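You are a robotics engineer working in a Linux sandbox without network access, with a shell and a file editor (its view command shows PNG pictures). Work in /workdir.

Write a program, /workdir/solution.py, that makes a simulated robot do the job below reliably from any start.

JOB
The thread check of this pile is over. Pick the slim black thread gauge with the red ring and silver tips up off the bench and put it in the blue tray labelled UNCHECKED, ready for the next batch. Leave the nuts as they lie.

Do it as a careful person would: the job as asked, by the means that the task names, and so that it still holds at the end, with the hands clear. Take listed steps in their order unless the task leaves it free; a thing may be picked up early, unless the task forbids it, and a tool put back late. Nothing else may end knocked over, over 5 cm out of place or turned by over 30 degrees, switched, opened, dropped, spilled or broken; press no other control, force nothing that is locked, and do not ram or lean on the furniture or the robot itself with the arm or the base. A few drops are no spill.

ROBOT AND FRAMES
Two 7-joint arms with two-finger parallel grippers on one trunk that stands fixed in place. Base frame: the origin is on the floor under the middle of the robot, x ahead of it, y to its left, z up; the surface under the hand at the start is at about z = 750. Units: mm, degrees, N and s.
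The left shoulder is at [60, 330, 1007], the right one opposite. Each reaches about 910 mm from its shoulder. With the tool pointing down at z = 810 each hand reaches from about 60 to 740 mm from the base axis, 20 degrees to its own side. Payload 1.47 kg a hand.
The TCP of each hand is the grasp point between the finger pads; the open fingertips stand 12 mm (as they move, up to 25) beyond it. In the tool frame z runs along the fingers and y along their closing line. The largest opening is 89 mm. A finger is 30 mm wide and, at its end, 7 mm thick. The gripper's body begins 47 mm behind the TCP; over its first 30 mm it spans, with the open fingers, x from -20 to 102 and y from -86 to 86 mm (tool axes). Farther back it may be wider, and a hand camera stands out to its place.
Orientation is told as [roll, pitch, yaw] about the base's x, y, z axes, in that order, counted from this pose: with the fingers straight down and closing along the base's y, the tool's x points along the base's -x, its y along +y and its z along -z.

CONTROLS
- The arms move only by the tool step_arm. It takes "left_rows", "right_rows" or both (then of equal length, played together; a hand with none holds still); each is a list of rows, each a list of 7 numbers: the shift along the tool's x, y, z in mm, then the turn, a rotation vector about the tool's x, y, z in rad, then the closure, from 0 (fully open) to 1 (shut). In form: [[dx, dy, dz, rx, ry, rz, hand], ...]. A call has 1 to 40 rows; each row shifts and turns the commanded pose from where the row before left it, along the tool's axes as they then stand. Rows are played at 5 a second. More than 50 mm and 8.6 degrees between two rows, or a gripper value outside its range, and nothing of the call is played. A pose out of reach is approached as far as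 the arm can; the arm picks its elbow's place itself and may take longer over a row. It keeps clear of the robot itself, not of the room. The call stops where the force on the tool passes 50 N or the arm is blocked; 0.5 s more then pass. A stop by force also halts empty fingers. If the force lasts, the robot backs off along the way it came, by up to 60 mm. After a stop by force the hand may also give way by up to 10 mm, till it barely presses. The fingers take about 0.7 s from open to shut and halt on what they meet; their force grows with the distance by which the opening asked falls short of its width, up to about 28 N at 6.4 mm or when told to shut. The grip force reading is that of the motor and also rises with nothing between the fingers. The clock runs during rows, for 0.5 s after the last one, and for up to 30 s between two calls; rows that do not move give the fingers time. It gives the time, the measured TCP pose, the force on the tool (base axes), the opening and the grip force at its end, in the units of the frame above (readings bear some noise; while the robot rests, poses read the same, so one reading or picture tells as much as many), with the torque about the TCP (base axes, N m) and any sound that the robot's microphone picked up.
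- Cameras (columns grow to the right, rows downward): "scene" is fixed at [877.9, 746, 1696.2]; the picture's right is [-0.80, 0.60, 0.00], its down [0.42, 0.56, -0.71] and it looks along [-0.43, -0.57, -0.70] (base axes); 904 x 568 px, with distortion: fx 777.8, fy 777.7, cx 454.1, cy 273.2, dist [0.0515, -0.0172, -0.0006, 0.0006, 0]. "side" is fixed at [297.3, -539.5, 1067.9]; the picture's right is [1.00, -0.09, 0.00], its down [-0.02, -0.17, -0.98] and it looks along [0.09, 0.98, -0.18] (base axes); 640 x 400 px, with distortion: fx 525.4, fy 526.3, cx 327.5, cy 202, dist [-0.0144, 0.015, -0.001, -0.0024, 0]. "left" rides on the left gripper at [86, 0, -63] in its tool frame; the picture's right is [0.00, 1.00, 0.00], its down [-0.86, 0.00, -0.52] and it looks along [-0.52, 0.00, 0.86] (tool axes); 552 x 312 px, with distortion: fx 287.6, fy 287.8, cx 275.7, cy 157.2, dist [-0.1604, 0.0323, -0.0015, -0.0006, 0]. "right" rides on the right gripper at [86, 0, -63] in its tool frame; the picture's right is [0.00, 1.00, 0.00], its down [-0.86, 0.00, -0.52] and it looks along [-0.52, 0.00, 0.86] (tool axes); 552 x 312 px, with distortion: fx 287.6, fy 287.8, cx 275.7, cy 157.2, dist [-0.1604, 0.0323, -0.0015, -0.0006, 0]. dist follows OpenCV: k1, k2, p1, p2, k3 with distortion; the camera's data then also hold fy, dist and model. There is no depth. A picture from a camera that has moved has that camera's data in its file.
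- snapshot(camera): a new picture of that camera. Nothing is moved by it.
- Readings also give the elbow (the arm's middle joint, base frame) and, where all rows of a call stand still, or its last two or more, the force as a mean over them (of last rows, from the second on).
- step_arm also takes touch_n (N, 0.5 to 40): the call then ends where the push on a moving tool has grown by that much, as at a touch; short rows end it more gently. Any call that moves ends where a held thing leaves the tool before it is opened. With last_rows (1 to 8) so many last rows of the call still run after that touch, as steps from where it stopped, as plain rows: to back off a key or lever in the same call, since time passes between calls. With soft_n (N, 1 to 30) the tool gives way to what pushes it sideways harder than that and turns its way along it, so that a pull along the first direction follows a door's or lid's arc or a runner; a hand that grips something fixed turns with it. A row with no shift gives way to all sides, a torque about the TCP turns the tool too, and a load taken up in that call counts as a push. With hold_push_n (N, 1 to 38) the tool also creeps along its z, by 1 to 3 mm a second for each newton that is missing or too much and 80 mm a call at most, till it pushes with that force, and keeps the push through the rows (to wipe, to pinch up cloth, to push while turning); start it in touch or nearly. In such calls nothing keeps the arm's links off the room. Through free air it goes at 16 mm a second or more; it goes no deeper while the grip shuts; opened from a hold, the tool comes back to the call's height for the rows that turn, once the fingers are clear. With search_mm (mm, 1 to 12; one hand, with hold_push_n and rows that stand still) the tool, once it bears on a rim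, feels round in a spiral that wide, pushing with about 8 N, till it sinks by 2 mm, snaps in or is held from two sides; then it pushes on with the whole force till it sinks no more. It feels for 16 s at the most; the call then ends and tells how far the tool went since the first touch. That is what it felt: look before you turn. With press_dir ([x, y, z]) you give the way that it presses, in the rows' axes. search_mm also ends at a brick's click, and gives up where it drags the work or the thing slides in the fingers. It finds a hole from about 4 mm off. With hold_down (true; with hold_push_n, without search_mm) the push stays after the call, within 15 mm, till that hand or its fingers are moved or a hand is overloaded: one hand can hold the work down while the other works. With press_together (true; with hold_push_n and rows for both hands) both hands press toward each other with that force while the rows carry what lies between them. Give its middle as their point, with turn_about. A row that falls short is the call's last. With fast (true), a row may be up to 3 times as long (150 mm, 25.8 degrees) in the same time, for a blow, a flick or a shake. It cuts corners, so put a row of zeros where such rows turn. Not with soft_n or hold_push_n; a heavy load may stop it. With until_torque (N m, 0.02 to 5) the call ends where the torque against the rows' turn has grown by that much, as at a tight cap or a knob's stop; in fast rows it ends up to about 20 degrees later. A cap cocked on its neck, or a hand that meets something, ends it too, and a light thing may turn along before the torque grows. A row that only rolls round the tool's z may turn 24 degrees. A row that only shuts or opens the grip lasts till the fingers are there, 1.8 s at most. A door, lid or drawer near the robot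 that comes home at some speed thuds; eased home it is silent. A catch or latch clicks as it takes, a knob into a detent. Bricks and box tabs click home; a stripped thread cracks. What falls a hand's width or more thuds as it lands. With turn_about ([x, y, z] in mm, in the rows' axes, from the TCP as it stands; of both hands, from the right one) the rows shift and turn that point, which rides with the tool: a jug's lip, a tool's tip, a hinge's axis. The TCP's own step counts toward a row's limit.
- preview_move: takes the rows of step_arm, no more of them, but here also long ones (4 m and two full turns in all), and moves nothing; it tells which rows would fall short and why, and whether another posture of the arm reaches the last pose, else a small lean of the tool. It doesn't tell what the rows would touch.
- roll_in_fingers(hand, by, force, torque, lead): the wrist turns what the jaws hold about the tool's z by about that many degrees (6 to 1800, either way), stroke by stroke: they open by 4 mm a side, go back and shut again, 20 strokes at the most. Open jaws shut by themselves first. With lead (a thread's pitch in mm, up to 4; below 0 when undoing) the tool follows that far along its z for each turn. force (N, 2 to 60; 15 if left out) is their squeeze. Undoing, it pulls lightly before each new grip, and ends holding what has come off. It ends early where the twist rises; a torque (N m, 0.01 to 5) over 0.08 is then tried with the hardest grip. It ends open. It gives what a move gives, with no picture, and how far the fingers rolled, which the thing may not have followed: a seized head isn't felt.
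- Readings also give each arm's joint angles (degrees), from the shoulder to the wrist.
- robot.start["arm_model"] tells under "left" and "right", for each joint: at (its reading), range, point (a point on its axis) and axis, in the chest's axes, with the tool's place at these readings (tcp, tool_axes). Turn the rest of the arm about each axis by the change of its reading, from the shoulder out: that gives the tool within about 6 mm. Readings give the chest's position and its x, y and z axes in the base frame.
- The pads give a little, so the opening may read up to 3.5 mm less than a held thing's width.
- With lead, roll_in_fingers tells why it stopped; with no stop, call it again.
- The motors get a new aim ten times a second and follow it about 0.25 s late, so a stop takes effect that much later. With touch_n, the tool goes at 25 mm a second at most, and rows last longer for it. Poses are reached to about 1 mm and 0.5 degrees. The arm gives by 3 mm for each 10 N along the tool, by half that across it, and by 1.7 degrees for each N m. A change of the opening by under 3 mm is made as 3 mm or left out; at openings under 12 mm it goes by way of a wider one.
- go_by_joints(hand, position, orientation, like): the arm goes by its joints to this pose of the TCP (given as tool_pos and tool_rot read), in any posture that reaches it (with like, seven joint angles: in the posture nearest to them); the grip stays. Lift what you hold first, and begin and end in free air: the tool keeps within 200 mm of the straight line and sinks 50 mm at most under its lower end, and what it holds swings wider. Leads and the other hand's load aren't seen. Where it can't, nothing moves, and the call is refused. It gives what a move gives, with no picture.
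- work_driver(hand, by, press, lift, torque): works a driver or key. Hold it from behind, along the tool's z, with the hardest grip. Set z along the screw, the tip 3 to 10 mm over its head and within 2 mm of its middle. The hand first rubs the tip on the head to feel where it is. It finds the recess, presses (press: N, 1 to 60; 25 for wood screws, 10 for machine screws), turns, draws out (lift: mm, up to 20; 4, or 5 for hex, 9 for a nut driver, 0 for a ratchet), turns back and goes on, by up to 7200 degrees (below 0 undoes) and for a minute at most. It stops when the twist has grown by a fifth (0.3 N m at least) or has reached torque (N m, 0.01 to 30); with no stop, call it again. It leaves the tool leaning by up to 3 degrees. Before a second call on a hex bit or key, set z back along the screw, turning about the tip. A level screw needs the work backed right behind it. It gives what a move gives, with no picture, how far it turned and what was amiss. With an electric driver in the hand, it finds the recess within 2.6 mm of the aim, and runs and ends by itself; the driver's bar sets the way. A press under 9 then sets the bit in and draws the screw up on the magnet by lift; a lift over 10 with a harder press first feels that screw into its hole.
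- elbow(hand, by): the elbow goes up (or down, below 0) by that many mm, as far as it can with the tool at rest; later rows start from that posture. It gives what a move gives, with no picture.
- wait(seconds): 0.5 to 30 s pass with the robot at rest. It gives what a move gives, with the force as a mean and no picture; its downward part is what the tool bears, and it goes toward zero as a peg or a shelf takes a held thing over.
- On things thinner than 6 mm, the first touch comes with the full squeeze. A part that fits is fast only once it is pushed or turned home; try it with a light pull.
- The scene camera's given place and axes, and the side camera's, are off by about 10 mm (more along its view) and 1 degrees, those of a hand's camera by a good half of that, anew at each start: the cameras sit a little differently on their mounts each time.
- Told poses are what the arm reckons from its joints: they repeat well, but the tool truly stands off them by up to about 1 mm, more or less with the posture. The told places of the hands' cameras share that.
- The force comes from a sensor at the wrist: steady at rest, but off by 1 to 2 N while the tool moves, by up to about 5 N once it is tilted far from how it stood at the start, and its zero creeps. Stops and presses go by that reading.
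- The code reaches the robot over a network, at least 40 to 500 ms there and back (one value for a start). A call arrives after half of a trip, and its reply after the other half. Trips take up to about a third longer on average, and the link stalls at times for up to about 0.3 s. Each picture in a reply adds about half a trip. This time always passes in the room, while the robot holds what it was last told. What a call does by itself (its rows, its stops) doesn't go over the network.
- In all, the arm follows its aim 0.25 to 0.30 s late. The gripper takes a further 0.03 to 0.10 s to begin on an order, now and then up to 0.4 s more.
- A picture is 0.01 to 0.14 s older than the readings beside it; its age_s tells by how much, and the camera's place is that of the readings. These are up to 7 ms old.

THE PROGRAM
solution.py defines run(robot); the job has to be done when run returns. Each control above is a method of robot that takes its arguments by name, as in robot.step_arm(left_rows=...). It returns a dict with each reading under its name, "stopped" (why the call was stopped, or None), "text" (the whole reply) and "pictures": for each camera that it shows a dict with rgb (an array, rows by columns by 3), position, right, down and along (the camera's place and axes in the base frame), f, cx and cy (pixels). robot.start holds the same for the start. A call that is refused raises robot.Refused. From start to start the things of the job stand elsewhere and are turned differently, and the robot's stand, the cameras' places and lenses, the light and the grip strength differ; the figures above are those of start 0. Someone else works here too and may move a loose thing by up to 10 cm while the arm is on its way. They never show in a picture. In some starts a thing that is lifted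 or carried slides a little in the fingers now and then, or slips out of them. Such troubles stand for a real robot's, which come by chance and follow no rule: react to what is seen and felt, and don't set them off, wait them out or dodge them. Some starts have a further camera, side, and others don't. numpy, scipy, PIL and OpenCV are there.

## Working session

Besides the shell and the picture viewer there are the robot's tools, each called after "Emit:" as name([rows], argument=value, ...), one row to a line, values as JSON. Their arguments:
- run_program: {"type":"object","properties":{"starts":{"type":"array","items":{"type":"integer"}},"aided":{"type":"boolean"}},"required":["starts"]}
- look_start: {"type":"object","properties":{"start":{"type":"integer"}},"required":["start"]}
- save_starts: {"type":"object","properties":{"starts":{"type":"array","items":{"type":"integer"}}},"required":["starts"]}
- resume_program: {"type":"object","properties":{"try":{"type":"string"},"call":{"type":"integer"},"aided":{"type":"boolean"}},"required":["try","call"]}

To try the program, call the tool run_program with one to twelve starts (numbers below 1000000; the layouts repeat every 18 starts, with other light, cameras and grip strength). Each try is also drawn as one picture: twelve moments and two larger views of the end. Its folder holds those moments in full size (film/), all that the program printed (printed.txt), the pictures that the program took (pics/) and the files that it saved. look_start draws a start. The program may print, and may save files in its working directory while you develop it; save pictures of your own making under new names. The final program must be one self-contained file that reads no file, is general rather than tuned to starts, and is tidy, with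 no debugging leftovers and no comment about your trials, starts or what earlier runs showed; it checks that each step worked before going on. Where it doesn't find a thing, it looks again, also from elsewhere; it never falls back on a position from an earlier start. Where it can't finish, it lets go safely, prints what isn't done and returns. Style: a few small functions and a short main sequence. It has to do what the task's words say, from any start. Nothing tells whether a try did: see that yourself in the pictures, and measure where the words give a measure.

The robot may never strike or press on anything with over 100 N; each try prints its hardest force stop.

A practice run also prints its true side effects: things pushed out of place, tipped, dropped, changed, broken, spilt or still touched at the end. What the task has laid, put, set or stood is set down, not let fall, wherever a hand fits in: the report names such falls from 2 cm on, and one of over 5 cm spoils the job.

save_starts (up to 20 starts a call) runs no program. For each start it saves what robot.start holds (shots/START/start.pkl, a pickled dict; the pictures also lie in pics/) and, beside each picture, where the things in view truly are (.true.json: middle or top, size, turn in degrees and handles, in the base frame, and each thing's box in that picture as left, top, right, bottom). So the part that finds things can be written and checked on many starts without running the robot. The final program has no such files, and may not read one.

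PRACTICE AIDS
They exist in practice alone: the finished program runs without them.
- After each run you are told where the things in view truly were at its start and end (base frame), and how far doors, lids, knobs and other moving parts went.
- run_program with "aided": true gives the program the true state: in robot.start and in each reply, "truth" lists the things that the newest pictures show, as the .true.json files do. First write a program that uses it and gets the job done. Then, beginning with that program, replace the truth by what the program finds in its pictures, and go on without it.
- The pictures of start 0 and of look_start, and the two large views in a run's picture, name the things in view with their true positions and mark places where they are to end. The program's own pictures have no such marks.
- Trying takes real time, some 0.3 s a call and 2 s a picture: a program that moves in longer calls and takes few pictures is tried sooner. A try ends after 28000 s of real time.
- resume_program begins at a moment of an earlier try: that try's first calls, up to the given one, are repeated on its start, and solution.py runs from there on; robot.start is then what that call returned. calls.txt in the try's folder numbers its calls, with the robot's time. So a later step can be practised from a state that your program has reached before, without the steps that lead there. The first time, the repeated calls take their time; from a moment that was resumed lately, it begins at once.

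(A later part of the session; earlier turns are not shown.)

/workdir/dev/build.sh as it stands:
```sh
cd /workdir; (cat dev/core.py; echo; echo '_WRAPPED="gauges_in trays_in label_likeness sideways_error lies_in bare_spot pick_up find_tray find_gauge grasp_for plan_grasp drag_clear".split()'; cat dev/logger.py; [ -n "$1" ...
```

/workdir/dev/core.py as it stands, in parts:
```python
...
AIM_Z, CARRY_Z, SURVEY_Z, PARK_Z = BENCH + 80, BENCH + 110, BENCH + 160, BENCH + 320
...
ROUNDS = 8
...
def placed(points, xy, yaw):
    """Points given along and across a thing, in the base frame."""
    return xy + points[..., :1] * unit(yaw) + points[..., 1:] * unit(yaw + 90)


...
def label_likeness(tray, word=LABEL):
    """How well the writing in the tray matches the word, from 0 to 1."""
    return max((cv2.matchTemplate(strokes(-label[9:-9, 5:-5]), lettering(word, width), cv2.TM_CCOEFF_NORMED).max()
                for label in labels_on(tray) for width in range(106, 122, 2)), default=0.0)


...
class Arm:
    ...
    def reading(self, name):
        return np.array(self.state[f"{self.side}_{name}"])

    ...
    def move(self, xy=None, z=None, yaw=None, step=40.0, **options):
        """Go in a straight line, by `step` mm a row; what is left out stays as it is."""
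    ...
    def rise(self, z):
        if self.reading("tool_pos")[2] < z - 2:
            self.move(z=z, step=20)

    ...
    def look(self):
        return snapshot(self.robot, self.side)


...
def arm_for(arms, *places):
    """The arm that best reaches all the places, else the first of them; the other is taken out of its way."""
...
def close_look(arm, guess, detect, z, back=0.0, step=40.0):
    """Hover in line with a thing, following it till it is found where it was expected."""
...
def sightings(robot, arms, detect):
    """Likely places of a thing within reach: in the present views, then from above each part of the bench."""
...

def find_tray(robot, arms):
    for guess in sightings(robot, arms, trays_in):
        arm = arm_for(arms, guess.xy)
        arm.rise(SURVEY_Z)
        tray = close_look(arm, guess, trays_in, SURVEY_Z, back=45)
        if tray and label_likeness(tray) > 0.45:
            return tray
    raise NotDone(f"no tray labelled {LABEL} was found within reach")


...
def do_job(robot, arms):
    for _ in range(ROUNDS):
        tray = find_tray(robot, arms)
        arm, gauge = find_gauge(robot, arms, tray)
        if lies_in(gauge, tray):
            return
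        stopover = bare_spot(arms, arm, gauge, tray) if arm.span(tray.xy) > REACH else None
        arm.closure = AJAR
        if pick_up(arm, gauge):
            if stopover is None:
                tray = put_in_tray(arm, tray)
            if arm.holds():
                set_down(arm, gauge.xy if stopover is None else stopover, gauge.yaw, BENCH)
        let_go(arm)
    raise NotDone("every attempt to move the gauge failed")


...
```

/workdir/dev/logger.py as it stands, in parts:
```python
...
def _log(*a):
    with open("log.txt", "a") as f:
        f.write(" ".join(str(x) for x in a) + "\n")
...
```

View /workdir/dev/o.png

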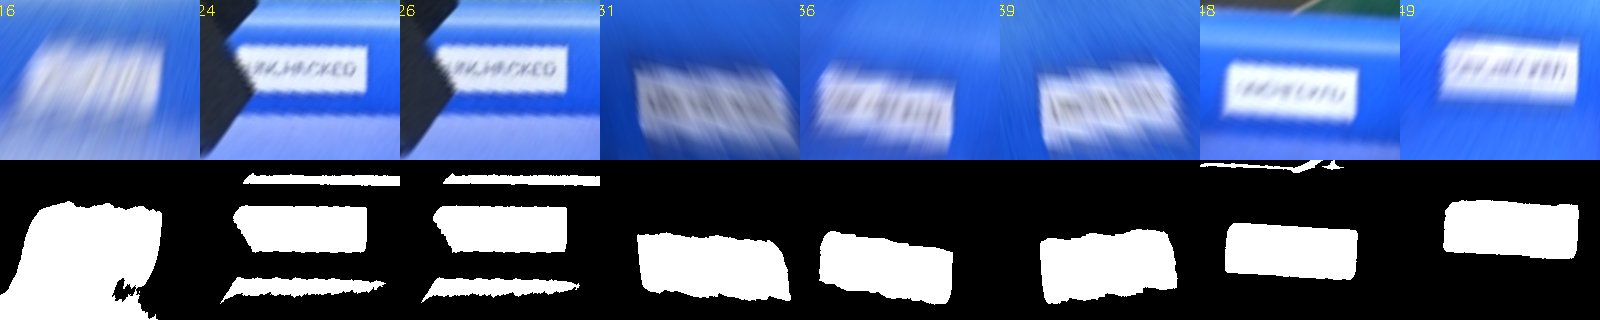

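```bash
cd /workdir && python - <<'E'
s=open('dev/core.py').read()
s=s.replace('''def find_tray(robot, arms):
    for guess in sightings(robot, arms, trays_in):
        arm = arm_for(arms, guess.xy)
        arm.rise(SURVEY_Z)
        tray = close_look(arm, guess, trays_in, SURVEY_Z, back=45)
        if tray and label_likeness(tray) > 0.45:
            return tray
''','''def label_views(arm, tray):
    """The tray as it was seen, then from nearer by and from either side."""
    yield tray
    yaw = arm.reading("tool_rot")[2]
    for side in (45, -45):
        arm.move(placed(np.array([15, side]), tray.xy, yaw), CARRY_Z)
        yield tray._replace(pic=arm.look())


def find_tray(robot, arms):
    for guess in sightings(robot, arms, trays_in):
        arm = arm_for(arms, guess.xy)
        arm.rise(SURVEY_Z)
        tray = close_look(arm, guess, trays_in, SURVEY_Z, back=45)
        if tray and any(label_likeness(view) > 0.45 for view in label_views(arm, tray)):
            return tray
''')
s=s.replace('''    for _ in range(ROUNDS):
        tray = find_tray(robot, arms)
        arm, gauge''','''    tray = find_tray(robot, arms)
    for _ in range(ROUNDS):
        arm, gauge''')
open('dev/core.py','w').write(s)
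E
cat > dev/x_views.py <<'E'

_lv = label_views
def label_views(arm, tray):
    v = list(_lv(arm, tray))
    _log("VIEWS", [round(float(label_likeness(x)), 2) for x in v])
    return v
E
bash dev/build.sh dev/x_views.py
```

```text
(no output)
```

Emit:
run_program(starts=[1009,2010,3011,4012,5013,6014,7016,8017,9019,10020,11022,12023], aided=true)

```text
start 1009: the program ran to its end; ended at 65 s after 40 calls; force stops 0; side effects: none; picture: runs/007_start1009/film.png
truly, at the start (base frame, mm): thread gauge middle [576.0, 123.0, 754.0], turned 168.0 degrees; unchecked nuts tray middle [392.0, -70.0, 772.0], turned -111.0 degrees; yellow rubber band middle [572.0, -93.0, 751.0]; black cord middle [599.0, -179.0, 751.0]; coupling nut middle [462.0, 234.0, 754.0], turned 38.0 degrees; coupling nut middle [478.0, 215.0, 754.0], turned 75.0 degrees; coupling nut middle [496.0, 226.0, 754.0], turned 82.0 degrees; coupling nut middle [498.0, 208.0, 755.0], turned 110.0 degrees; coupling nut middle [501.0, 286.0, 754.0], turned 174.0 degrees; coupling nut middle [522.0, 307.0, 763.0], turned -35.0 degrees; coupling nut middle [504.0, 307.0, 754.0], turned 29.0 degrees; coupling nut middle [516.0, 285.0, 754.0], turned 33.0 degrees; clear bag of steel balls middle [681.0, -185.0, 762.0]; coupling nut middle [517.0, 305.0, 755.0], turned 34.0 degrees; coupling nut middle [530.0, 276.0, 755.0], turned 145.0 degrees; coupling nut middle [541.0, 262.0, 754.0], turned 30.0 degrees
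truly, at the end (base frame, mm): thread gauge middle [387.0, -124.0, 758.0], turned 159.0 degrees; unchecked nuts tray middle [384.0, -126.0, 772.0], turned -110.0 degrees; yellow rubber band middle [572.0, -93.0, 751.0]; black cord middle [599.0, -179.0, 751.0]; clear bag of steel balls middle [681.0, -185.0, 762.0]; mobile phone middle [645.0, -350.0, 754.0], turned -80.0 degrees; coupling nut middle [498.0, 208.0, 755.0], turned 110.0 degrees; coupling nut middle [478.0, 215.0, 754.0], turned 75.0 degrees; coupling nut middle [462.0, 234.0, 754.0], turned 38.0 degrees; coupling nut middle [496.0, 226.0, 754.0], turned 82.0 degrees; coupling nut middle [536.0, 487.0, 754.0], turned -136.0 degrees; coupling nut middle [562.0, 514.0, 754.0], turned 135.0 degrees; coupling nut middle [558.0, 486.0, 754.0], turned 162.0 degrees; coupling nut middle [543.0, 449.0, 754.0], turned 157.0 degrees; coupling nut middle [578.0, 518.0, 754.0], turned 171.0 degrees; coupling nut middle [538.0, 382.0, 755.0], turned 44.0 degrees
truly, parts that move: small carton front flap turns from 0 (shut) to 170 (open) degrees: -0 at the start, -0 to -0 on the way, -0 at the end
The gauge lies in the UNCHECKED tray.

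start 2010: the program ran to its end; ended at 59 s after 39 calls; force stops 0; side effects: none; picture: runs/007_start2010/film.png
truly, at the start (base frame, mm): thread gauge middle [626.0, 173.0, 754.0], turned 168.0 degrees; unchecked nuts tray middle [438.0, -8.0, 772.0], turned 174.0 degrees; coupling nut middle [512.0, 284.0, 754.0], turned 38.0 degrees; yellow rubber band middle [622.0, -43.0, 751.0]; coupling nut middle [528.0, 265.0, 754.0], turned 75.0 degrees; coupling nut middle [548.0, 258.0, 755.0], turned 110.0 degrees; black cord middle [649.0, -129.0, 751.0]; coupling nut middle [546.0, 276.0, 754.0], turned 82.0 degrees; coupling nut middle [551.0, 336.0, 754.0], turned 174.0 degrees; coupling nut middle [566.0, 335.0, 754.0], turned 33.0 degrees
truly, at the end (base frame, mm): thread gauge middle [434.0, -15.0, 758.0], turned 84.0 degrees; unchecked nuts tray middle [438.0, -8.0, 772.0], turned 174.0 degrees; yellow rubber band middle [622.0, -43.0, 751.0]; black cord middle [649.0, -129.0, 751.0]; coupling nut middle [548.0, 258.0, 755.0], turned 110.0 degrees; coupling nut middle [528.0, 265.0, 754.0], turned 75.0 degrees; coupling nut middle [512.0, 284.0, 754.0], turned 38.0 degrees; clear bag of steel balls middle [731.0, -135.0, 762.0]; coupling nut middle [546.0, 276.0, 754.0], turned 82.0 degrees; coupling nut middle [591.0, 312.0, 754.0], turned 30.0 degrees; coupling nut middle [551.0, 336.0, 754.0], turned 174.0 degrees; coupling nut middle [580.0, 326.0, 755.0], turned 145.0 degrees; coupling nut middle [566.0, 335.0, 754.0], turned 33.0 degrees; coupling nut middle [631.0, 306.0, 755.0], turned 128.0 degrees; mobile phone middle [695.0, -300.0, 754.0], turned -80.0 degrees; coupling nut middle [609.0, 321.0, 755.0], turned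 10.0 degrees
The gauge lies in the UNCHECKED tray.

start 3011: the program ran to its end; ended at 75 s after 38 calls; force stops 0; side effects: none; picture: runs/007_start3011/film.png
truly, at the start (base frame, mm): thread gauge middle [676.0, 123.0, 754.0], turned 168.0 degrees; unchecked nuts tray middle [560.0, -62.0, 772.0], turned -79.0 degrees; coupling nut middle [562.0, 234.0, 754.0], turned 38.0 degrees; coupling nut middle [578.0, 215.0, 754.0], turned 75.0 degrees; coupling nut middle [596.0, 226.0, 754.0], turned 82.0 degrees; coupling nut middle [598.0, 208.0, 755.0], turned 110.0 degrees; coupling nut middle [601.0, 286.0, 754.0], turned 174.0 degrees; coupling nut middle [604.0, 307.0, 754.0], turned 29.0 degrees; coupling nut middle [616.0, 285.0, 754.0], turned 33.0 degrees; coupling nut middle [622.0, 307.0, 763.0], turned -35.0 degrees; coupling nut middle [617.0, 305.0, 755.0], turned 34.0 degrees; coupling nut middle [630.0, 276.0, 755.0], turned 145.0 degrees; coupling nut middle [641.0, 262.0, 754.0], turned 30.0 degrees; coupling nut middle [616.0, 328.0, 754.0], turned 5.0 degrees; coupling nut middle [636.0, 299.0, 754.0], turned -135.0 degrees; coupling nut middle [647.0, 279.0, 754.0], turned -171.0 degrees
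truly, at the end (base frame, mm): thread gauge middle [549.0, -46.0, 758.0], turned -162.0 degrees; unchecked nuts tray middle [560.0, -62.0, 772.0], turned -79.0 degrees; yellow rubber band middle [672.0, -93.0, 751.0]; black cord middle [699.0, -179.0, 751.0]; coupling nut middle [598.0, 208.0, 755.0], turned 110.0 degrees; coupling nut middle [578.0, 215.0, 754.0], turned 75.0 degrees; clear bag of steel balls middle [781.0, -185.0, 762.0]; coupling nut middle [596.0, 226.0, 754.0], turned 82.0 degrees; coupling nut middle [562.0, 234.0, 754.0], turned 38.0 degrees; coupling nut middle [641.0, 262.0, 754.0], turned 30.0 degrees; coupling nut middle [681.0, 256.0, 755.0], turned 128.0 degrees; coupling nut middle [630.0, 276.0, 755.0], turned 145.0 degrees; coupling nut middle [601.0, 286.0, 754.0], turned 174.0 degrees; coupling nut middle [659.0, 271.0, 755.0], turned 10.0 degrees; parts basket middle [878.0, 67.0, 793.0], turned -93.0 degrees; coupling nut middle [616.0, 285.0, 754.0], turned 33.0 degrees
truly, parts that move: small carton front flap turns from 0 (shut) to 170 (open) degrees: -0 at the start, -0 to -0 on the way, -0 at the end
The gauge lies in the UNCHECKED tray.

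start 4012: the program ran to its end; ended at 68 s after 38 calls; force stops 0; side effects: none; picture: runs/007_start4012/film.png
truly, at the start (base frame, mm): thread gauge middle [626.0, 173.0, 754.0], turned 168.0 degrees; unchecked nuts tray middle [440.0, -60.0, 772.0], turned 12.0 degrees; coupling nut middle [512.0, 284.0, 754.0], turned 38.0 degrees; coupling nut middle [528.0, 265.0, 754.0], turned 75.0 degrees; coupling nut middle [548.0, 258.0, 755.0], turned 110.0 degrees; coupling nut middle [546.0, 276.0, 754.0], turned 82.0 degrees; coupling nut middle [551.0, 336.0, 754.0], turned 174.0 degrees; yellow rubber band middle [622.0, -43.0, 751.0]; coupling nut middle [566.0, 335.0, 754.0], turned 33.0 degrees; black cord middle [649.0, -129.0, 751.0]; coupling nut middle [554.0, 357.0, 754.0], turned 29.0 degrees; coupling nut middle [580.0, 326.0, 755.0], turned 145.0 degrees; coupling nut middle [572.0, 357.0, 763.0], turned -35.0 degrees; coupling nut middle [591.0, 312.0, 754.0], turned 30.0 degrees; coupling nut middle [567.0, 355.0, 755.0], turned 34.0 degrees; coupling nut middle [597.0, 329.0, 754.0], turned -171.0 degrees
truly, at the end (base frame, mm): thread gauge middle [440.0, -59.0, 758.0], turned 102.0 degrees; unchecked nuts tray middle [440.0, -60.0, 772.0], turned 12.0 degrees; yellow rubber band middle [622.0, -43.0, 751.0]; black cord middle [649.0, -129.0, 751.0]; clear bag of steel balls middle [731.0, -135.0, 762.0]; coupling nut middle [548.0, 258.0, 755.0], turned 110.0 degrees; coupling nut middle [528.0, 265.0, 754.0], turned 75.0 degrees; coupling nut middle [512.0, 284.0, 754.0], turned 38.0 degrees; coupling nut middle [546.0, 276.0, 754.0], turned 82.0 degrees; mobile phone middle [695.0, -300.0, 754.0], turned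 -80.0 degrees; coupling nut middle [586.0, 537.0, 754.0], turned -136.0 degrees; coupling nut middle [590.0, 665.0, 754.0], turned -141.0 degrees; coupling nut middle [593.0, 499.0, 754.0], turned 157.0 degrees; coupling nut middle [612.0, 564.0, 754.0], turned 135.0 degrees; coupling nut middle [608.0, 536.0, 754.0], turned 162.0 degrees; coupling nut middle [591.0, 312.0, 754.0], turned 30.0 degrees
The gauge lies in the UNCHECKED tray.

start 5013: the program ran to its end; ended at 60 s after 38 calls; force stops 0; side effects: none; picture: runs/007_start5013/film.png
truly, at the start (base frame, mm): thread gauge middle [626.0, 123.0, 754.0], turned 168.0 degrees; unchecked nuts tray middle [426.0, -155.0, 772.0], turned 88.0 degrees; yellow rubber band middle [622.0, -93.0, 751.0]; black cord middle [649.0, -179.0, 751.0]; coupling nut middle [512.0, 234.0, 754.0], turned 38.0 degrees; coupling nut middle [528.0, 215.0, 754.0], turned 75.0 degrees; coupling nut middle [548.0, 208.0, 755.0], turned 110.0 degrees; coupling nut middle [546.0, 226.0, 754.0], turned 82.0 degrees; coupling nut middle [551.0, 286.0, 754.0], turned 174.0 degrees; coupling nut middle [566.0, 285.0, 754.0], turned 33.0 degrees; coupling nut middle [554.0, 307.0, 754.0], turned 29.0 degrees; coupling nut middle [572.0, 307.0, 763.0], turned -35.0 degrees; clear bag of steel balls middle [731.0, -185.0, 762.0]; coupling nut middle [580.0, 276.0, 755.0], turned 145.0 degrees; coupling nut middle [567.0, 305.0, 755.0], turned 34.0 degrees; coupling nut middle [591.0, 262.0, 754.0], turned 30.0 degrees
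truly, at the end (base frame, mm): thread gauge middle [430.0, -157.0, 758.0], turned 177.0 degrees; unchecked nuts tray middle [426.0, -155.0, 772.0], turned 88.0 degrees; yellow rubber band middle [622.0, -93.0, 751.0]; black cord middle [649.0, -179.0, 751.0]; clear bag of steel balls middle [731.0, -185.0, 762.0]; mobile phone middle [695.0, -350.0, 754.0], turned -80.0 degrees; coupling nut middle [548.0, 208.0, 755.0], turned 110.0 degrees; coupling nut middle [528.0, 215.0, 754.0], turned 75.0 degrees; coupling nut middle [512.0, 234.0, 754.0], turned 38.0 degrees; coupling nut middle [546.0, 226.0, 754.0], turned 82.0 degrees; small carton front flap middle [860.0, -241.0, 871.0], turned to -0.0 degrees (shut 0.0, open 170.0)
truly, parts that move: small carton front flap turns from 0 (shut) to 170 (open) degrees: -0 at the start, -0 to -0 on the way, -0 at the end
The gauge lies in the UNCHECKED tray.

start 6014: the program ran to its end; ended at 64 s after 36 calls; force stops 0; side effects: none; picture: runs/007_start6014/film.png
truly, at the start (base frame, mm): thread gauge middle [626.0, 123.0, 754.0], turned 168.0 degrees; unchecked nuts tray middle [454.0, 73.0, 772.0], turned 115.0 degrees; coupling nut middle [512.0, 234.0, 754.0], turned 38.0 degrees; coupling nut middle [528.0, 215.0, 754.0], turned 75.0 degrees; coupling nut middle [546.0, 226.0, 754.0], turned 82.0 degrees; coupling nut middle [548.0, 208.0, 755.0], turned 110.0 degrees; coupling nut middle [551.0, 286.0, 754.0], turned 174.0 degrees; coupling nut middle [572.0, 307.0, 763.0], turned -35.0 degrees; coupling nut middle [554.0, 307.0, 754.0], turned 29.0 degrees; coupling nut middle [566.0, 285.0, 754.0], turned 33.0 degrees; coupling nut middle [567.0, 305.0, 755.0],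 turned 34.0 degrees; coupling nut middle [580.0, 276.0, 755.0], turned 145.0 degrees; coupling nut middle [591.0, 262.0, 754.0], turned 30.0 degrees; coupling nut middle [566.0, 328.0, 754.0], turned 5.0 degrees; coupling nut middle [586.0, 299.0, 754.0], turned -135.0 degrees; coupling nut middle [607.0, 291.0, 763.0], turned 34.0 degrees
truly, at the end (base frame, mm): thread gauge middle [456.0, 73.0, 758.0], turned -156.0 degrees; unchecked nuts tray middle [454.0, 73.0, 772.0], turned 115.0 degrees; coupling nut middle [528.0, 215.0, 754.0], turned 75.0 degrees; coupling nut middle [548.0, 208.0, 755.0], turned 110.0 degrees; coupling nut middle [512.0, 234.0, 754.0], turned 38.0 degrees; coupling nut middle [546.0, 226.0, 754.0], turned 82.0 degrees; coupling nut middle [551.0, 286.0, 754.0], turned 174.0 degrees; coupling nut middle [591.0, 262.0, 754.0], turned 30.0 degrees; coupling nut middle [566.0, 285.0, 754.0], turned 33.0 degrees; coupling nut middle [580.0, 276.0, 755.0], turned 145.0 degrees; yellow rubber band middle [622.0, -93.0, 751.0]; coupling nut middle [554.0, 307.0, 754.0], turned 29.0 degrees; coupling nut middle [597.0, 279.0, 754.0], turned -171.0 degrees; coupling nut middle [609.0, 271.0, 755.0], turned 10.0 degrees; coupling nut middle [572.0, 307.0, 763.0], turned -35.0 degrees; coupling nut middle [567.0, 305.0, 755.0], turned 34.0 degrees
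The gauge lies in the UNCHECKED tray.

start 7016: the program ran to its end; ended at 66 s after 38 calls; force stops 0; side effects: none; picture: runs/007_start7016/film.png
truly, at the start (base frame, mm): thread gauge middle [676.0, 173.0, 754.0], turned 168.0 degrees; unchecked nuts tray middle [515.0, -91.0, 772.0], turned 45.0 degrees; black cord middle [699.0, -129.0, 751.0]; yellow rubber band middle [672.0, -43.0, 751.0]; coupling nut middle [562.0, 284.0, 754.0], turned 38.0 degrees; coupling nut middle [578.0, 265.0, 754.0], turned 75.0 degrees; coupling nut middle [598.0, 258.0, 755.0], turned 110.0 degrees; mobile phone middle [745.0, -300.0, 754.0], turned -80.0 degrees; coupling nut middle [596.0, 276.0, 754.0], turned 82.0 degrees; clear bag of steel balls middle [781.0, -135.0, 762.0]
truly, at the end (base frame, mm): thread gauge middle [513.0, -88.0, 758.0], turned 136.0 degrees; unchecked nuts tray middle [515.0, -91.0, 772.0], turned 45.0 degrees; yellow rubber band middle [672.0, -43.0, 751.0]; black cord middle [699.0, -129.0, 751.0]; clear bag of steel balls middle [781.0, -135.0, 762.0]; mobile phone middle [745.0, -300.0, 754.0], turned -80.0 degrees; coupling nut middle [598.0, 258.0, 755.0], turned 110.0 degrees; coupling nut middle [578.0, 265.0, 754.0], turned 75.0 degrees; small carton front flap middle [910.0, -191.0, 871.0], turned to -0.0 degrees (shut 0.0, open 170.0); coupling nut middle [596.0, 276.0, 754.0], turned 82.0 degrees; coupling nut middle [562.0, 284.0, 754.0], turned 38.0 degrees; tall clear plastic bag middle [930.0, -186.0, 900.0]; small brown carton middle [930.0, -190.0, 811.0], turned -90.0 degrees; parts basket middle [878.0, 117.0, 793.0], turned -93.0 degrees; coupling nut middle [636.0, 537.0, 754.0],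 turned -136.0 degrees; small carton back flap middle [950.0, -191.0, 871.0], turned to -0.0 degrees (shut 0.0, open 170.0)
truly, parts that move: small carton front flap turns from 0 (shut) to 170 (open) degrees: -0 at the start, -0 to -0 on the way, -0 at the end; small carton back flap turns from 0 (shut) to 170 (open) degrees: -0 at the start, -0 to -0 on the way, -0 at the end
The gauge lies in the UNCHECKED tray.

start 8017: the program ran to its end; ended at 49 s after 36 calls; force stops 0; side effects: none; picture: runs/007_start8017/film.png
truly, at the start (base frame, mm): thread gauge middle [576.0, 73.0, 754.0], turned 168.0 degrees; unchecked nuts tray middle [433.0, -205.0, 772.0], turned -104.0 degrees; coupling nut middle [478.0, 165.0, 754.0], turned 75.0 degrees; coupling nut middle [498.0, 158.0, 755.0], turned 110.0 degrees; coupling nut middle [462.0, 184.0, 754.0], turned 38.0 degrees; coupling nut middle [496.0, 176.0, 754.0], turned 82.0 degrees; coupling nut middle [541.0, 212.0, 754.0], turned 30.0 degrees; coupling nut middle [501.0, 236.0, 754.0], turned 174.0 degrees; coupling nut middle [530.0, 226.0, 755.0], turned 145.0 degrees; coupling nut middle [516.0, 235.0, 754.0], turned 33.0 degrees; coupling nut middle [521.0, 257.0, 763.0], turned -34.0 degrees; coupling nut middle [547.0, 229.0, 754.0], turned -171.0 degrees; coupling nut middle [557.0, 241.0, 763.0], turned 34.0 degrees; coupling nut middle [559.0, 222.0, 755.0], turned 10.0 degrees; coupling nut middle [581.0, 207.0, 755.0], turned 128.0 degrees; coupling nut middle [504.0, 257.0, 754.0], turned 29.0 degrees
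truly, at the end (base frame, mm): thread gauge middle [432.0, -198.0, 758.0], turned 165.0 degrees; unchecked nuts tray middle [433.0, -205.0, 772.0], turned -104.0 degrees; yellow rubber band middle [572.0, -143.0, 751.0]; black cord middle [599.0, -229.0, 751.0]; clear bag of steel balls middle [681.0, -234.0, 762.0]; mobile phone middle [645.0, -400.0, 754.0], turned -80.0 degrees; coupling nut middle [514.0, 576.0, 754.0], turned 170.0 degrees; coupling nut middle [540.0, 566.0, 754.0], turned -141.0 degrees; small carton front flap middle [810.0, -290.0, 871.0], turned to -0.0 degrees (shut 0.0, open 170.0); coupling nut middle [498.0, 158.0, 755.0], turned 110.0 degrees; coupling nut middle [478.0, 165.0, 754.0], turned 75.0 degrees; tall clear plastic bag middle [830.0, -285.0, 900.0]; coupling nut middle [536.0, 437.0, 754.0], turned -136.0 degrees; coupling nut middle [561.0, 464.0, 754.0], turned 135.0 degrees; coupling nut middle [496.0, 176.0, 754.0], turned 82.0 degrees; coupling nut middle [462.0, 184.0, 754.0], turned 38.0 degrees
truly, parts that move: small carton front flap turns from 0 (shut) to 170 (open) degrees: -0 at the start, -0 to -0 on the way, -0 at the end; small carton back flap turns from 0 (shut) to 170 (open) degrees: -0 at the start, -0 to -0 on the way, -0 at the end
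The gauge lies in the UNCHECKED tray.

start 9019: the program ran to its end; ended at 72 s after 42 calls; force stops 0; side effects: none; picture: runs/007_start9019/film.png
truly, at the start (base frame, mm): thread gauge middle [576.0, 123.0, 754.0], turned 168.0 degrees; unchecked nuts tray middle [392.0, -70.0, 772.0], turned -111.0 degrees; coupling nut middle [462.0, 234.0, 754.0], turned 38.0 degrees; coupling nut middle [478.0, 215.0, 754.0], turned 75.0 degrees; coupling nut middle [498.0, 208.0, 755.0], turned 110.0 degrees; coupling nut middle [496.0, 226.0, 754.0], turned 82.0 degrees; coupling nut middle [501.0, 286.0, 754.0], turned 174.0 degrees; coupling nut middle [516.0, 285.0, 754.0], turned 33.0 degrees; coupling nut middle [530.0, 276.0, 755.0], turned 145.0 degrees; coupling nut middle [541.0, 262.0, 754.0], turned 30.0 degrees; coupling nut middle [522.0, 307.0, 763.0], turned -35.0 degrees; coupling nut middle [504.0, 307.0, 754.0], turned 29.0 degrees; coupling nut middle [517.0, 305.0, 755.0], turned 34.0 degrees; coupling nut middle [547.0, 279.0, 754.0], turned -171.0 degrees; coupling nut middle [557.0, 291.0, 763.0], turned 34.0 degrees; coupling nut middle [536.0, 299.0, 754.0], turned -135.0 degrees
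truly, at the end (base frame, mm): thread gauge middle [394.0, -72.0, 758.0], turned 159.0 degrees; unchecked nuts tray middle [392.0, -70.0, 772.0], turned -111.0 degrees; yellow rubber band middle [572.0, -93.0, 751.0]; black cord middle [599.0, -179.0, 751.0]; coupling nut middle [498.0, 208.0, 755.0], turned 110.0 degrees; coupling nut middle [478.0, 215.0, 754.0], turned 75.0 degrees; clear bag of steel balls middle [681.0, -185.0, 762.0]; coupling nut middle [462.0, 234.0, 754.0], turned 38.0 degrees; coupling nut middle [496.0, 226.0, 754.0], turned 82.0 degrees; coupling nut middle [514.0, 626.0, 754.0], turned 170.0 degrees; coupling nut middle [540.0, 615.0, 754.0], turned -141.0 degrees; coupling nut middle [536.0, 487.0, 754.0], turned -136.0 degrees; coupling nut middle [541.0, 262.0, 754.0], turned 30.0 degrees; coupling nut middle [562.0, 514.0, 754.0], turned 135.0 degrees; mobile phone middle [645.0, -350.0, 754.0], turned -80.0 degrees; coupling nut middle [558.0, 486.0, 754.0], turned 162.0 degrees
The gauge lies in the UNCHECKED tray.

start 10020: the program ran to its end; ended at 59 s after 40 calls; force stops 0; side effects: none; picture: runs/007_start10020/film.png
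truly, at the start (base frame, mm): thread gauge middle [626.0, 173.0, 754.0], turned 168.0 degrees; unchecked nuts tray middle [438.0, -8.0, 772.0], turned 174.0 degrees; yellow rubber band middle [622.0, -43.0, 751.0]; black cord middle [649.0, -129.0, 751.0]; coupling nut middle [512.0, 284.0, 754.0], turned 38.0 degrees; coupling nut middle [528.0, 265.0, 754.0], turned 75.0 degrees; coupling nut middle [546.0, 276.0, 754.0], turned 82.0 degrees; coupling nut middle [548.0, 258.0, 755.0], turned 110.0 degrees; coupling nut middle [551.0, 336.0, 754.0], turned 174.0 degrees; coupling nut middle [554.0, 357.0, 754.0], turned 29.0 degrees; clear bag of steel balls middle [731.0, -134.0, 762.0]; coupling nut middle [571.0, 357.0, 763.0], turned -34.0 degrees; coupling nut middle [566.0, 335.0, 754.0], turned 33.0 degrees; coupling nut middle [567.0, 355.0, 755.0], turned 34.0 degrees; coupling nut middle [580.0, 326.0, 755.0], turned 145.0 degrees; coupling nut middle [591.0, 312.0, 754.0], turned 30.0 degrees
truly, at the end (base frame, mm): thread gauge middle [435.0, -4.0, 758.0], turned 84.0 degrees; unchecked nuts tray middle [438.0, -8.0, 772.0], turned 174.0 degrees; yellow rubber band middle [622.0, -43.0, 751.0]; black cord middle [649.0, -129.0, 751.0]; coupling nut middle [528.0, 265.0, 754.0], turned 75.0 degrees; coupling nut middle [548.0, 258.0, 755.0], turned 110.0 degrees; coupling nut middle [512.0, 284.0, 754.0], turned 38.0 degrees; coupling nut middle [546.0, 276.0, 754.0], turned 82.0 degrees; clear bag of steel balls middle [731.0, -134.0, 762.0]; coupling nut middle [591.0, 312.0, 754.0], turned 30.0 degrees; coupling nut middle [551.0, 336.0, 754.0], turned 174.0 degrees; coupling nut middle [580.0, 326.0, 755.0], turned 145.0 degrees; coupling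 nut middle [566.0, 335.0, 754.0], turned 33.0 degrees; coupling nut middle [631.0, 307.0, 755.0], turned 128.0 degrees; coupling nut middle [609.0, 322.0, 755.0], turned 10.0 degrees; coupling nut middle [597.0, 329.0, 754.0], turned -171.0 degrees
The gauge lies in the UNCHECKED tray.

start 11022: the program ran to its end; ended at 59 s after 38 calls; force stops 0; side effects: none; picture: runs/007_start11022/film.png
truly, at the start (base frame, mm): thread gauge middle [676.0, 123.0, 754.0], turned 168.0 degrees; unchecked nuts tray middle [522.0, -69.0, 772.0], turned -21.0 degrees; coupling nut middle [562.0, 234.0, 754.0], turned 38.0 degrees; coupling nut middle [578.0, 215.0, 754.0], turned 75.0 degrees; coupling nut middle [596.0, 226.0, 754.0], turned 82.0 degrees; coupling nut middle [598.0, 208.0, 755.0], turned 110.0 degrees; yellow rubber band middle [672.0, -93.0, 751.0]; coupling nut middle [601.0, 286.0, 754.0], turned 174.0 degrees; coupling nut middle [604.0, 307.0, 754.0], turned 29.0 degrees; black cord middle [699.0, -179.0, 751.0]; coupling nut middle [616.0, 285.0, 754.0], turned 33.0 degrees; coupling nut middle [622.0, 307.0, 763.0], turned -35.0 degrees; coupling nut middle [617.0, 305.0, 755.0], turned 34.0 degrees; coupling nut middle [630.0, 276.0, 755.0], turned 145.0 degrees; coupling nut middle [641.0, 262.0, 754.0], turned 30.0 degrees; coupling nut middle [616.0, 328.0, 754.0], turned 5.0 degrees
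truly, at the end (base frame, mm): thread gauge middle [520.0, -74.0, 758.0], turned -111.0 degrees; unchecked nuts tray middle [522.0, -69.0, 772.0], turned -21.0 degrees; yellow rubber band middle [672.0, -93.0, 751.0]; black cord middle [699.0, -179.0, 751.0]; clear bag of steel balls middle [781.0, -185.0, 762.0]; coupling nut middle [598.0, 208.0, 755.0], turned 110.0 degrees; coupling nut middle [578.0, 215.0, 754.0], turned 75.0 degrees; coupling nut middle [596.0, 226.0, 754.0], turned 82.0 degrees; coupling nut middle [562.0, 234.0, 754.0], turned 38.0 degrees; mobile phone middle [745.0, -350.0, 754.0], turned -80.0 degrees; coupling nut middle [641.0, 262.0, 754.0], turned 30.0 degrees; coupling nut middle [630.0, 276.0, 755.0], turned 145.0 degrees; coupling nut middle [681.0, 256.0, 755.0], turned 128.0 degrees; parts basket middle [878.0, 67.0, 793.0], turned -93.0 degrees; coupling nut middle [601.0, 286.0, 754.0], turned 174.0 degrees; coupling nut middle [616.0, 285.0, 754.0], turned 33.0 degrees
truly, parts that move: small carton front flap turns from 0 (shut) to 170 (open) degrees: -0 at the start, -0 to -0 on the way, -0 at the end
The gauge lies in the UNCHECKED tray.

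start 12023: the program ran to its end; ended at 59 s after 38 calls; force stops 0; side effects: none; picture: runs/007_start12023/film.png
truly, at the start (base frame, mm): thread gauge middle [626.0, 173.0, 754.0], turned 168.0 degrees; unchecked nuts tray middle [465.0, -146.0, 772.0], turned -79.0 degrees; coupling nut middle [528.0, 265.0, 754.0], turned 75.0 degrees; coupling nut middle [512.0, 284.0, 754.0], turned 38.0 degrees; coupling nut middle [548.0, 258.0, 755.0], turned 110.0 degrees; coupling nut middle [546.0, 276.0, 754.0], turned 82.0 degrees; coupling nut middle [551.0, 336.0, 754.0], turned 174.0 degrees; coupling nut middle [566.0, 335.0, 754.0], turned 33.0 degrees; coupling nut middle [591.0, 312.0, 754.0], turned 30.0 degrees; coupling nut middle [580.0, 326.0, 755.0], turned 145.0 degrees; coupling nut middle [571.0, 357.0, 763.0], turned -34.0 degrees; coupling nut middle [554.0, 357.0, 754.0], turned 29.0 degrees; coupling nut middle [567.0, 355.0, 755.0], turned 34.0 degrees; coupling nut middle [597.0, 329.0, 754.0], turned -171.0 degrees; coupling nut middle [607.0, 341.0, 763.0], turned 34.0 degrees; coupling nut middle [609.0, 322.0, 755.0], turned 10.0 degrees
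truly, at the end (base frame, mm): thread gauge middle [462.0, -150.0, 758.0], turned -168.0 degrees; unchecked nuts tray middle [465.0, -146.0, 772.0], turned -79.0 degrees; black cord middle [649.0, -129.0, 751.0]; yellow rubber band middle [622.0, -43.0, 751.0]; clear bag of steel balls middle [731.0, -134.0, 762.0]; mobile phone middle [695.0, -300.0, 754.0], turned -80.0 degrees; small carton front flap middle [860.0, -190.0, 871.0], turned to -0.0 degrees (shut 0.0, open 170.0); coupling nut middle [564.0, 676.0, 754.0], turned 170.0 degrees; coupling nut middle [586.0, 537.0, 754.0], turned -136.0 degrees; coupling nut middle [590.0, 666.0, 754.0], turned -141.0 degrees; tall clear plastic bag middle [880.0, -185.0, 900.0]; coupling nut middle [593.0, 499.0, 754.0], turned 157.0 degrees; coupling nut middle [611.0, 564.0, 754.0], turned 135.0 degrees; coupling nut middle [608.0, 537.0, 754.0], turned 162.0 degrees; small brown carton middle [880.0, -190.0, 811.0], turned -90.0 degrees; coupling nut middle [628.0, 568.0, 754.0], turned 171.0 degrees
truly, parts that move: small carton front flap turns from 0 (shut) to 170 (open) degrees: -0 at the start, -0 to -0 on the way, -0 at the end; small carton back flap turns from 0 (shut) to 170 (open) degrees: -0 at the start, -0 to -0 on the way, -0 at the end
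The gauge lies in the UNCHECKED tray.
```

```bash
cd /workdir && grep -h VIEWS runs/007_*/log.txt | tr '\n' ' '; echo; for s in 1009 3011 9019; do echo == $s; grep -v "snapshot" runs/007_start$s/log.txt | cut -c1-130 | sed 's/STOP.*/STOP/' | grep -v "^   gauges_in -> \[\]"; done | head -150
```

```text
VIEWS [0.65, 0.87, 0.59] VIEWS [0.76, 0.0, 0.18] VIEWS [0.54, 0.61, 0.88] VIEWS [0.63, 0.66, 0.86] VIEWS [0.57, 0.84, 0.47] VIEWS [0.51, 0.54, 0.85] VIEWS [0.57, 0.85, 0.36] VIEWS [0.54, 0.81, 0.49] VIEWS [0.59, 0.55, 0.91] VIEWS [0.45, 0.8, 0.45] VIEWS [0.52, 0.57, 0.89] VIEWS [0.64, 0.63, 0.9] 
== 1009
      truth thread gauge ([576.0, 123.0, 754.0], 168.0, 90)
      truth unchecked nuts tray ([392.0, -70.0, 772.0], -111.0, 0)
   trays_in -> [T(0.92 [392. -88.] 69)]
   trays_in -> [T(0.83 [401. -76.] 69), T(0.35 [791. 167.] 0)]
   trays_in -> [T(0.59 [389. -61.] 69), T(0.55 [ 743. -523.] 90)]
5.1 left 10 [328.7, 599.6, 1070.4] [-0.1, 0.2, 60.3] F [0.3, 0.2, 0.1] gap 88.8 J7 -147.0 
8.7 right 14 [407.6, -45.6, 909.0] [-0.1, 0.0, -111.0] F [-0.1, -0.1, -0.1] gap 88.8 J7 -29.9 
   trays_in -> [T(0.77 [398. -70.] 69)]
10.8 right 2 [435.1, -101.2, 860.0] [0.1, 0.0, -110.9] F [-0.2, 0.1, 0.2] gap 88.8 J7 -40.1 
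      truth unchecked nuts tray ([384.0, -126.0, 772.0], -110.0, 0)
12.5 right 3 [350.2, -66.9, 860.7] [0.2, 0.0, -110.9] F [-0.2, 0.2, 0.0] gap 88.8 J7 -22.2 
   label_likeness -> 0.7598097
   label_likeness -> 0.0
   label_likeness -> 0.1791377
VIEWS [0.76, 0.0, 0.18]
   label_likeness -> 0.7598097
   find_tray -> T(0.77 [398. -70.] 69)
   gauges_in -> [T(0.61 [578.7 103.3] 77)]
15.4 right 3 [351.2, -68.1, 909.5] [-0.3, 0.0, -111.0] F [0.0, -0.1, 0.0] gap 88.8 J7 -20.3 
19.1 right 14 [327.1, -598.1, 1070.3] [-0.1, 0.2, 161.8] F [-0.3, -0.1, -0.1] gap 88.8 J7 3.0 
23.0 left 15 [578.4, 103.3, 907.9] [0.0, -0.2, 76.9] F [0.0, 0.7, 0.3] gap 88.8 J7 -81.6 
   gauges_in -> [T(0.83 [581.3 126.7] 78)]
   find_gauge -> [left, T(0.83 [581.3 126.7] 78)]
   trays_in -> []
   lies_in -> False
25.2 left 3 [581.7, 126.7, 830.4] [0.2, 0.1, 78.1] F [0.0, -0.3, 0.0] gap 28.8 J7 -83.7 
   gauges_in -> [T(0.80 [580.1 126.8] 78)]
   sideways_error -> [ 1.96 -0.41]
26.6 left 1 [577.3, 127.9, 829.9] [0.1, 0.1, 78.2] F [-0.3, -0.2, -0.4] gap 28.8 J7 -83.6 
29.6 left 11 [577.5, 128.0, 786.9] [-0.2, 0.0, 78.2] F [-0.1, 0.2, -0.1] gap 28.8 J7 -84.9 
32.0 left 11 [578.1, 127.9, 774.8] [-0.2, 0.0, 78.2] F [-0.1, 0.3, 0.9] gap 28.8 J7 -85.0 STOP
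34.4 left 6 [578.2, 128.2, 775.9] [-0.3, -0.2, 78.2] F [0.2, -0.1, 0.4] gap 10.3 J7 -84.7 
      truth thread gauge ([578.0, 124.0, 755.0], 168.0, 90)
36.1 left 5 [577.7, 128.0, 859.3] [0.0, -0.1, 78.2] F [-0.1, -0.3, -0.5] gap 10.3 J7 -83.3 
      truth thread gauge ([577.0, 124.0, 838.0], 168.0, 90)
   pick_up -> True
39.5 left 13 [382.9, -112.4, 862.4] [0.2, 0.3, 68.9] F [0.2, -0.1, -0.4] gap 10.3 J7 -57.2 
      truth thread gauge ([381.0, -117.0, 841.0], 159.0, 91)
   trays_in -> [T(0.65 [ 395. -109.] 69)]
41.4 left 2 [378.6, -151.6, 859.3] [-0.1, -0.3, 68.9] F [-0.1, 0.2, -0.3] gap 10.3 J7 -53.5 
      truth thread gauge ([377.0, -155.0, 838.0], 159.0, 90)
      truth thread gauge ([378.0, -155.0, 838.0], 159.0, 90)
   trays_in -> [T(0.84 [ 389. -121.] 69)]
43.3 left 2 [389.6, -120.1, 860.4] [0.3, 0.4, 69.3] F [-0.3, 0.0, -0.3] gap 10.3 J7 -56.7 
      truth thread gauge ([388.0, -124.0, 839.0], 159.0, 91)
47.6 left 18 [389.2, -120.3, 789.7] [-0.1, 0.1, 69.3] F [0.0, -0.5, -0.1] gap 10.3 J7 -55.8 
      truth thread gauge ([388.0, -125.0, 769.0], 159.0, 91)
49.8 left 11 [389.8, -120.0, 779.2] [0.0, -0.2, 69.4] F [0.2, 0.1, 0.1] gap 10.3 J7 -55.5 STOP
      truth thread gauge ([388.0, -124.0, 758.0], 159.0, 90)
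51.9 left 6 [389.4, -120.7, 780.9] [0.0, -0.2, 69.4] F [0.0, 0.1, 0.3] gap 28.1 J7 -55.4 
      truth thread gauge ([387.0, -124.0, 758.0], 159.0, 90)
53.5 left 4 [388.9, -120.6, 859.7] [-0.1, -0.1, 69.3] F [-0.1, -0.1, -0.2] gap 28.1 J7 -55.6 
54.8 left 3 [389.0, -119.9, 910.5] [-0.2, 0.0, 69.3] F [0.2, 0.0, -0.1] gap 28.1 J7 -55.7 
   gauges_in -> [T(0.81 [ 382.7 -145.8] 69)]
   gauges_in -> [T(0.84 [ 392.6 -120. ] 70)]
60.8 left 19 [329.2, 598.5, 1070.4] [0.0, -0.1, 168.3] F [-0.2, 0.2, -0.2] gap 28.1 J7 -40.4 
64.3 right 13 [391.2, -119.5, 908.8] [0.2, 0.0, -110.1] F [-0.1, -0.2, -0.2] gap 88.8 J7 -26.5 
   gauges_in -> [T(0.76 [ 392.4 -124.1] 69)]
   find_gauge -> [right, T(0.76 [ 392.4 -124.1] 69)]
   trays_in -> [T(0.79 [ 389. -130.] 69)]
   lies_in -> True
== 3011
      truth thread gauge ([676.0, 123.0, 754.0], 168.0, 90)
      truth unchecked nuts tray ([560.0, -62.0, 772.0], -79.0, 0)
   trays_in -> [T(0.82 [536. -76.] 102), T(0.47 [ 830. -529.] 90), T(0.44 [788. -49.] 87)]
   trays_in -> [T(0.62 [572. -73.] 102), T(0.53 [815.  95.] 87)]
   trays_in -> [T(0.95 [560. -64.] 102), T(0.40 [836. -28.] 0), T(0.37 [ 875. -538.] 0)]
5.9 left 11 [327.8, 599.3, 1069.9] [0.0, 0.0, 64.4] F [0.4, 0.0, -0.1] gap 88.9 J7 -121.1 
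8.8 right 10 [550.8, -19.8, 909.7] [-0.1, -0.2, -77.9] F [-0.1, -0.2, 0.0] gap 88.9 J7 -87.2 
   trays_in -> [T(0.97 [560. -64.] 102)]
12.2 right 3 [606.5, -69.3, 860.5] [0.0, 0.1, -77.9] F [-0.2, 0.0, 0.2] gap 88.9 J7 -96.1 
15.1 right 3 [519.4, -87.2, 859.5] [0.0, 0.1, -77.9] F [0.0, 0.2, 0.0] gap 88.9 J7 -93.4 
   label_likeness -> 0.51463705
   label_likeness -> 0.5439799
   label_likeness -> 0.8491005
VIEWS [0.51, 0.54, 0.85]
   label_likeness -> 0.51463705
   find_tray -> T(0.97 [560. -64.] 102)
   gauges_in -> [T(0.75 [657.  111.4] 77)]
20.1 right 3 [518.9, -87.3, 909.4] [0.0, 0.1, -77.9] F [0.0, -0.1, 0.1] gap 88.9 J7 -90.1 
24.0 right 15 [327.6, -598.8, 1070.1] [0.0, 0.1, -150.8] F [-0.1, 0.0, 0.0] gap 88.9 J7 -39.4 
28.9 left 16 [658.6, 111.3, 910.8] [0.1, -0.2, 77.5] F [0.0, 0.1, -0.2] gap 88.9 J7 -62.8 
   gauges_in -> [T(0.77 [672.7 127.7] 78)]
   find_gauge -> [left, T(0.77 [672.7 127.7] 78)]
   trays_in -> []
   lies_in -> False
31.7 left 3 [672.9, 127.4, 829.8] [0.1, 0.4, 78.4] F [0.3, -0.1, -0.2] gap 28.9 J7 -62.4 
   gauges_in -> [T(0.77 [671.6 128.3] 78)]
   sideways_error -> [-8.82  1.81]
33.7 left 1 [680.2, 126.3, 829.2] [-0.2, 0.0, 78.5] F [0.2, -0.1, 0.0] gap 28.9 J7 -62.6 
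36.8 left 11 [680.3, 126.9, 787.9] [-0.2, -0.1, 78.4] F [0.4, -0.2, 0.1] gap 28.9 J7 -61.4 
39.6 left 12 [680.5, 126.7, 774.7] [0.2, -0.3, 77.9] F [0.0, 0.2, 0.6] gap 28.9 J7 -61.6 STOP
42.7 left 6 [680.2, 126.1, 775.7] [0.1, -0.3, 78.0] F [0.6, 0.7, 1.9] gap 10.5 J7 -61.5 
      truth thread gauge ([679.0, 122.0, 754.0], 168.0, 90)
44.6 left 5 [679.6, 125.9, 859.1] [0.2, 0.2, 78.4] F [0.2, -0.2, -0.5] gap 10.5 J7 -62.9 
      truth thread gauge ([678.0, 122.0, 838.0], 168.0, 90)
   pick_up -> True
47.4 left 11 [599.8, -42.2, 860.2] [-0.2, 0.1, 95.6] F [0.0, 0.2, 0.0] gap 10.5 J7 -20.4 
      truth thread gauge ([600.0, -46.0, 839.0], -175.0, 90)
   trays_in -> [T(0.47 [548. -43.] 108)]
49.8 left 3 [548.0, -42.0, 860.1] [0.1, 0.2, 108.2] F [0.0, 0.2, -0.3] gap 10.5 J7 0.1 
      truth thread gauge ([548.0, -46.0, 839.0], -162.0, 90)
54.4 left 18 [548.2, -42.4, 789.6] [0.1, 0.1, 108.1] F [0.3, 0.1, -0.2] gap 10.5 J7 1.0 
      truth thread gauge ([549.0, -46.0, 768.0], -162.0, 90)
56.8 left 11 [548.6, -42.7, 778.7] [-0.3, -0.2, 108.1] F [0.3, -0.2, 0.5] gap 10.5 J7 1.3 STOP
      truth thread gauge ([549.0, -46.0, 758.0], -162.0, 90)
59.4 left 6 [548.7, -42.5, 780.7] [-0.3, -0.1, 108.1] F [0.3, -0.1, 0.1] gap 28.1 J7 1.3 
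61.1 left 4 [548.5, -42.6, 859.7] [0.3, -0.2, 108.1] F [0.4, -0.2, -0.3] gap 28.1 J7 -0.5 
62.6 left 3 [548.4, -42.4, 909.9] [0.1, 0.1, 108.1] F [0.4, 0.2, 0.0] gap 28.1 J7 -1.7 
   gauges_in -> [T(0.77 [525.1 -64.8] 109)]
   gauges_in -> [T(0.81 [543.9 -45.2] 108)]
69.1 left 18 [328.8, 599.0, 1070.5] [0.0, 0.0, -169.6] F [0.4, -0.3, -0.1] gap 28.1 J7 21.8 
74.0 right 16 [543.0, -46.3, 908.3] [0.1, -0.2, -71.5] F [0.0, 0.0, 0.1] gap 88.9 J7 -96.1 
   gauges_in -> [T(0.71 [549.4 -51.3] 109)]
   find_gauge -> [right, T(0.71 [549.4 -51.3] 109)]
   trays_in -> [T(0.97 [560. -67.] 102)]
   lies_in -> True
== 9019
      truth thread gauge ([576.0, 123.0, 754.0], 168.0, 90)
      truth unchecked nuts tray ([392.0, -70.0, 772.0], -111.0, 0)
   trays_in -> [T(0.99 [425. -52.] 69), T(0.41 [728. -13.] 87), T(0.36 [ 782. -490.] 90)]
   trays_in -> [T(0.96 [386. -70.] 69), T(0.38 [ 755. -466.] 171)]
   trays_in -> [T(0.96 [395. -76.] 69), T(0.52 [ 743. -511.] 90), T(0.36 [788. 203.] 177)]
6.0 left 12 [328.6, 599.7, 1069.2] [-0.1, 0.3, 76.9] F [0.2, 0.1, -0.8] gap 88.7 J7 -120.9 
9.7 right 14 [441.2, -9.4, 910.4] [0.2, -0.2, -111.3] F [-0.3, -0.9, 0.4] gap 88.7 J7 -29.9 
   trays_in -> [T(0.95 [389. -73.] 69)]
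11.9 right 2 [404.5, -31.6, 909.3] [-0.2, 0.1, -110.7] F [-0.3, 0.0, 0.2] gap 88.7 J7 -28.9 
   trays_in -> [T(0.96 [389. -73.] 69)]
14.2 right 3 [426.2, -103.5, 859.5] [-0.4, 0.1, -110.7] F [-0.2, -0.2, -0.1] gap 88.7 J7 -38.5 
16.1 right 3 [342.1, -70.7, 860.4] [0.5, 0.3, -110.9] F [0.0, -0.1, -0.1] gap 88.7 J7 -24.8 
   label_likeness -> 0.6429007
   label_likeness -> 0.6267853
   label_likeness -> 0.9019376
VIEWS [0.64, 0.63, 0.9]
   label_likeness -> 0.6429007
   find_tray -> T(0.96 [389. -73.] 69)
   gauges_in -> [T(0.78 [605.7 137.3] 78)]
19.9 right 3 [341.2, -70.9, 909.6] [-0.1, -0.3, -110.9] F [-0.1, 0.0, -0.3] gap 88.7 J7 -23.9 
23.7 right 14 [331.3, -598.1, 1070.1] [-0.1, 0.2, 161.7] F [0.0, -0.1, -0.2] gap 88.7 J7 -7.9 
27.6 left 15 [605.2, 136.5, 908.1] [0.2, -0.4, 78.2] F [0.7, 0.7, 0.5] gap 88.7 J7 -93.0 
   gauges_in -> [T(0.83 [575.5 118.1] 78)]
29.4 left 1 [573.8, 117.3, 909.6] [-0.2, 0.0, 77.4] F [0.3, -0.6, 0.0] gap 88.7 J7 -89.8 
   gauges_in -> [T(0.85 [575.5 117.6] 78)]
   find_gauge -> [left, T(0.85 [575.5 117.6] 78)]
   trays_in -> []
   lies_in -> False
31.7 left 2 [576.0, 117.6, 830.5] [0.1, -0.1, 77.4] F [0.1, -0.2, -0.1] gap 28.8 J7 -93.6 
   gauges_in -> [T(0.88 [575.2 118. ] 78)]
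   sideways_error -> [-0.98  0.22]
```

```bash
cd /workdir && ls runs/007_start3011/pics | grep png | tr '\n' ' '; for d in runs/007_*; do echo $d $(grep -A6 "pick_up -> True" $d/log.txt | grep trays_in | head -2 | cut -c15-60) $(grep "truth unchecked" $d/log.txt | tail -1 | cut -c32-); done
```

```text
000_left.png 000_right.png 000_scene.png 000_side.png 001_scene.png 002_left.png 003_right.png 007_right.png 010_right.png 012_right.png 013_scene.png 014_left.png 015_right.png 020_left.png 023_left.png 032_left.png 042_scene.png 043_left.png 044_right.png 048_right.png runs/007_start10020 [T(0.60 [440. -4.] 174)] ([438.0, -8.0, 772.0], 174.0, 0)
runs/007_start1009 [T(0.65 [ 395. -109.] 69)] ([384.0, -126.0, 772.0], -110.0, 0)
runs/007_start11022 [T(0.78 [524. -73.] 159)] ([522.0, -69.0, 772.0], -21.0, 0)
runs/007_start12023 [T(0.62 [ 464. -154.] 102)] ([465.0, -146.0, 772.0], -79.0, 0)
runs/007_start2010 [T(0.54 [440. -13.] 174)] ([438.0, -8.0, 772.0], 174.0, 0)
runs/007_start3011 [T(0.47 [548. -43.] 108)] ([560.0, -62.0, 772.0], -79.0, 0)
runs/007_start4012 [T(0.67 [437. -61.] 12)] ([440.0, -60.0, 772.0], 12.0, 0)
runs/007_start5013 [T(0.74 [ 428. -157.] 87)] ([426.0, -155.0, 772.0], 88.0, 0)
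runs/007_start6014 [T(0.79 [455. 77.] 114)] ([454.0, 73.0, 772.0], 115.0, 0)
runs/007_start7016 [T(0.73 [512. -91.] 45)] ([515.0, -91.0, 772.0], 45.0, 0)
runs/007_start8017 [T(0.65 [ 431. -208.] 75)] ([433.0, -205.0, 772.0], -104.0, 0)
runs/007_start9019 [T(0.75 [389. -76.] 69)] ([392.0, -70.0, 772.0], -111.0, 0)
```

```bash
cd /workdir && python - <<'E'
import cv2,numpy as np
a=[cv2.imread(f'runs/007_start3011/pics/{n}.png') for n in ('032_left','048_right')]
cv2.imwrite('dev/o.png',np.hstack(a))
E
```

```text
(no output)
```

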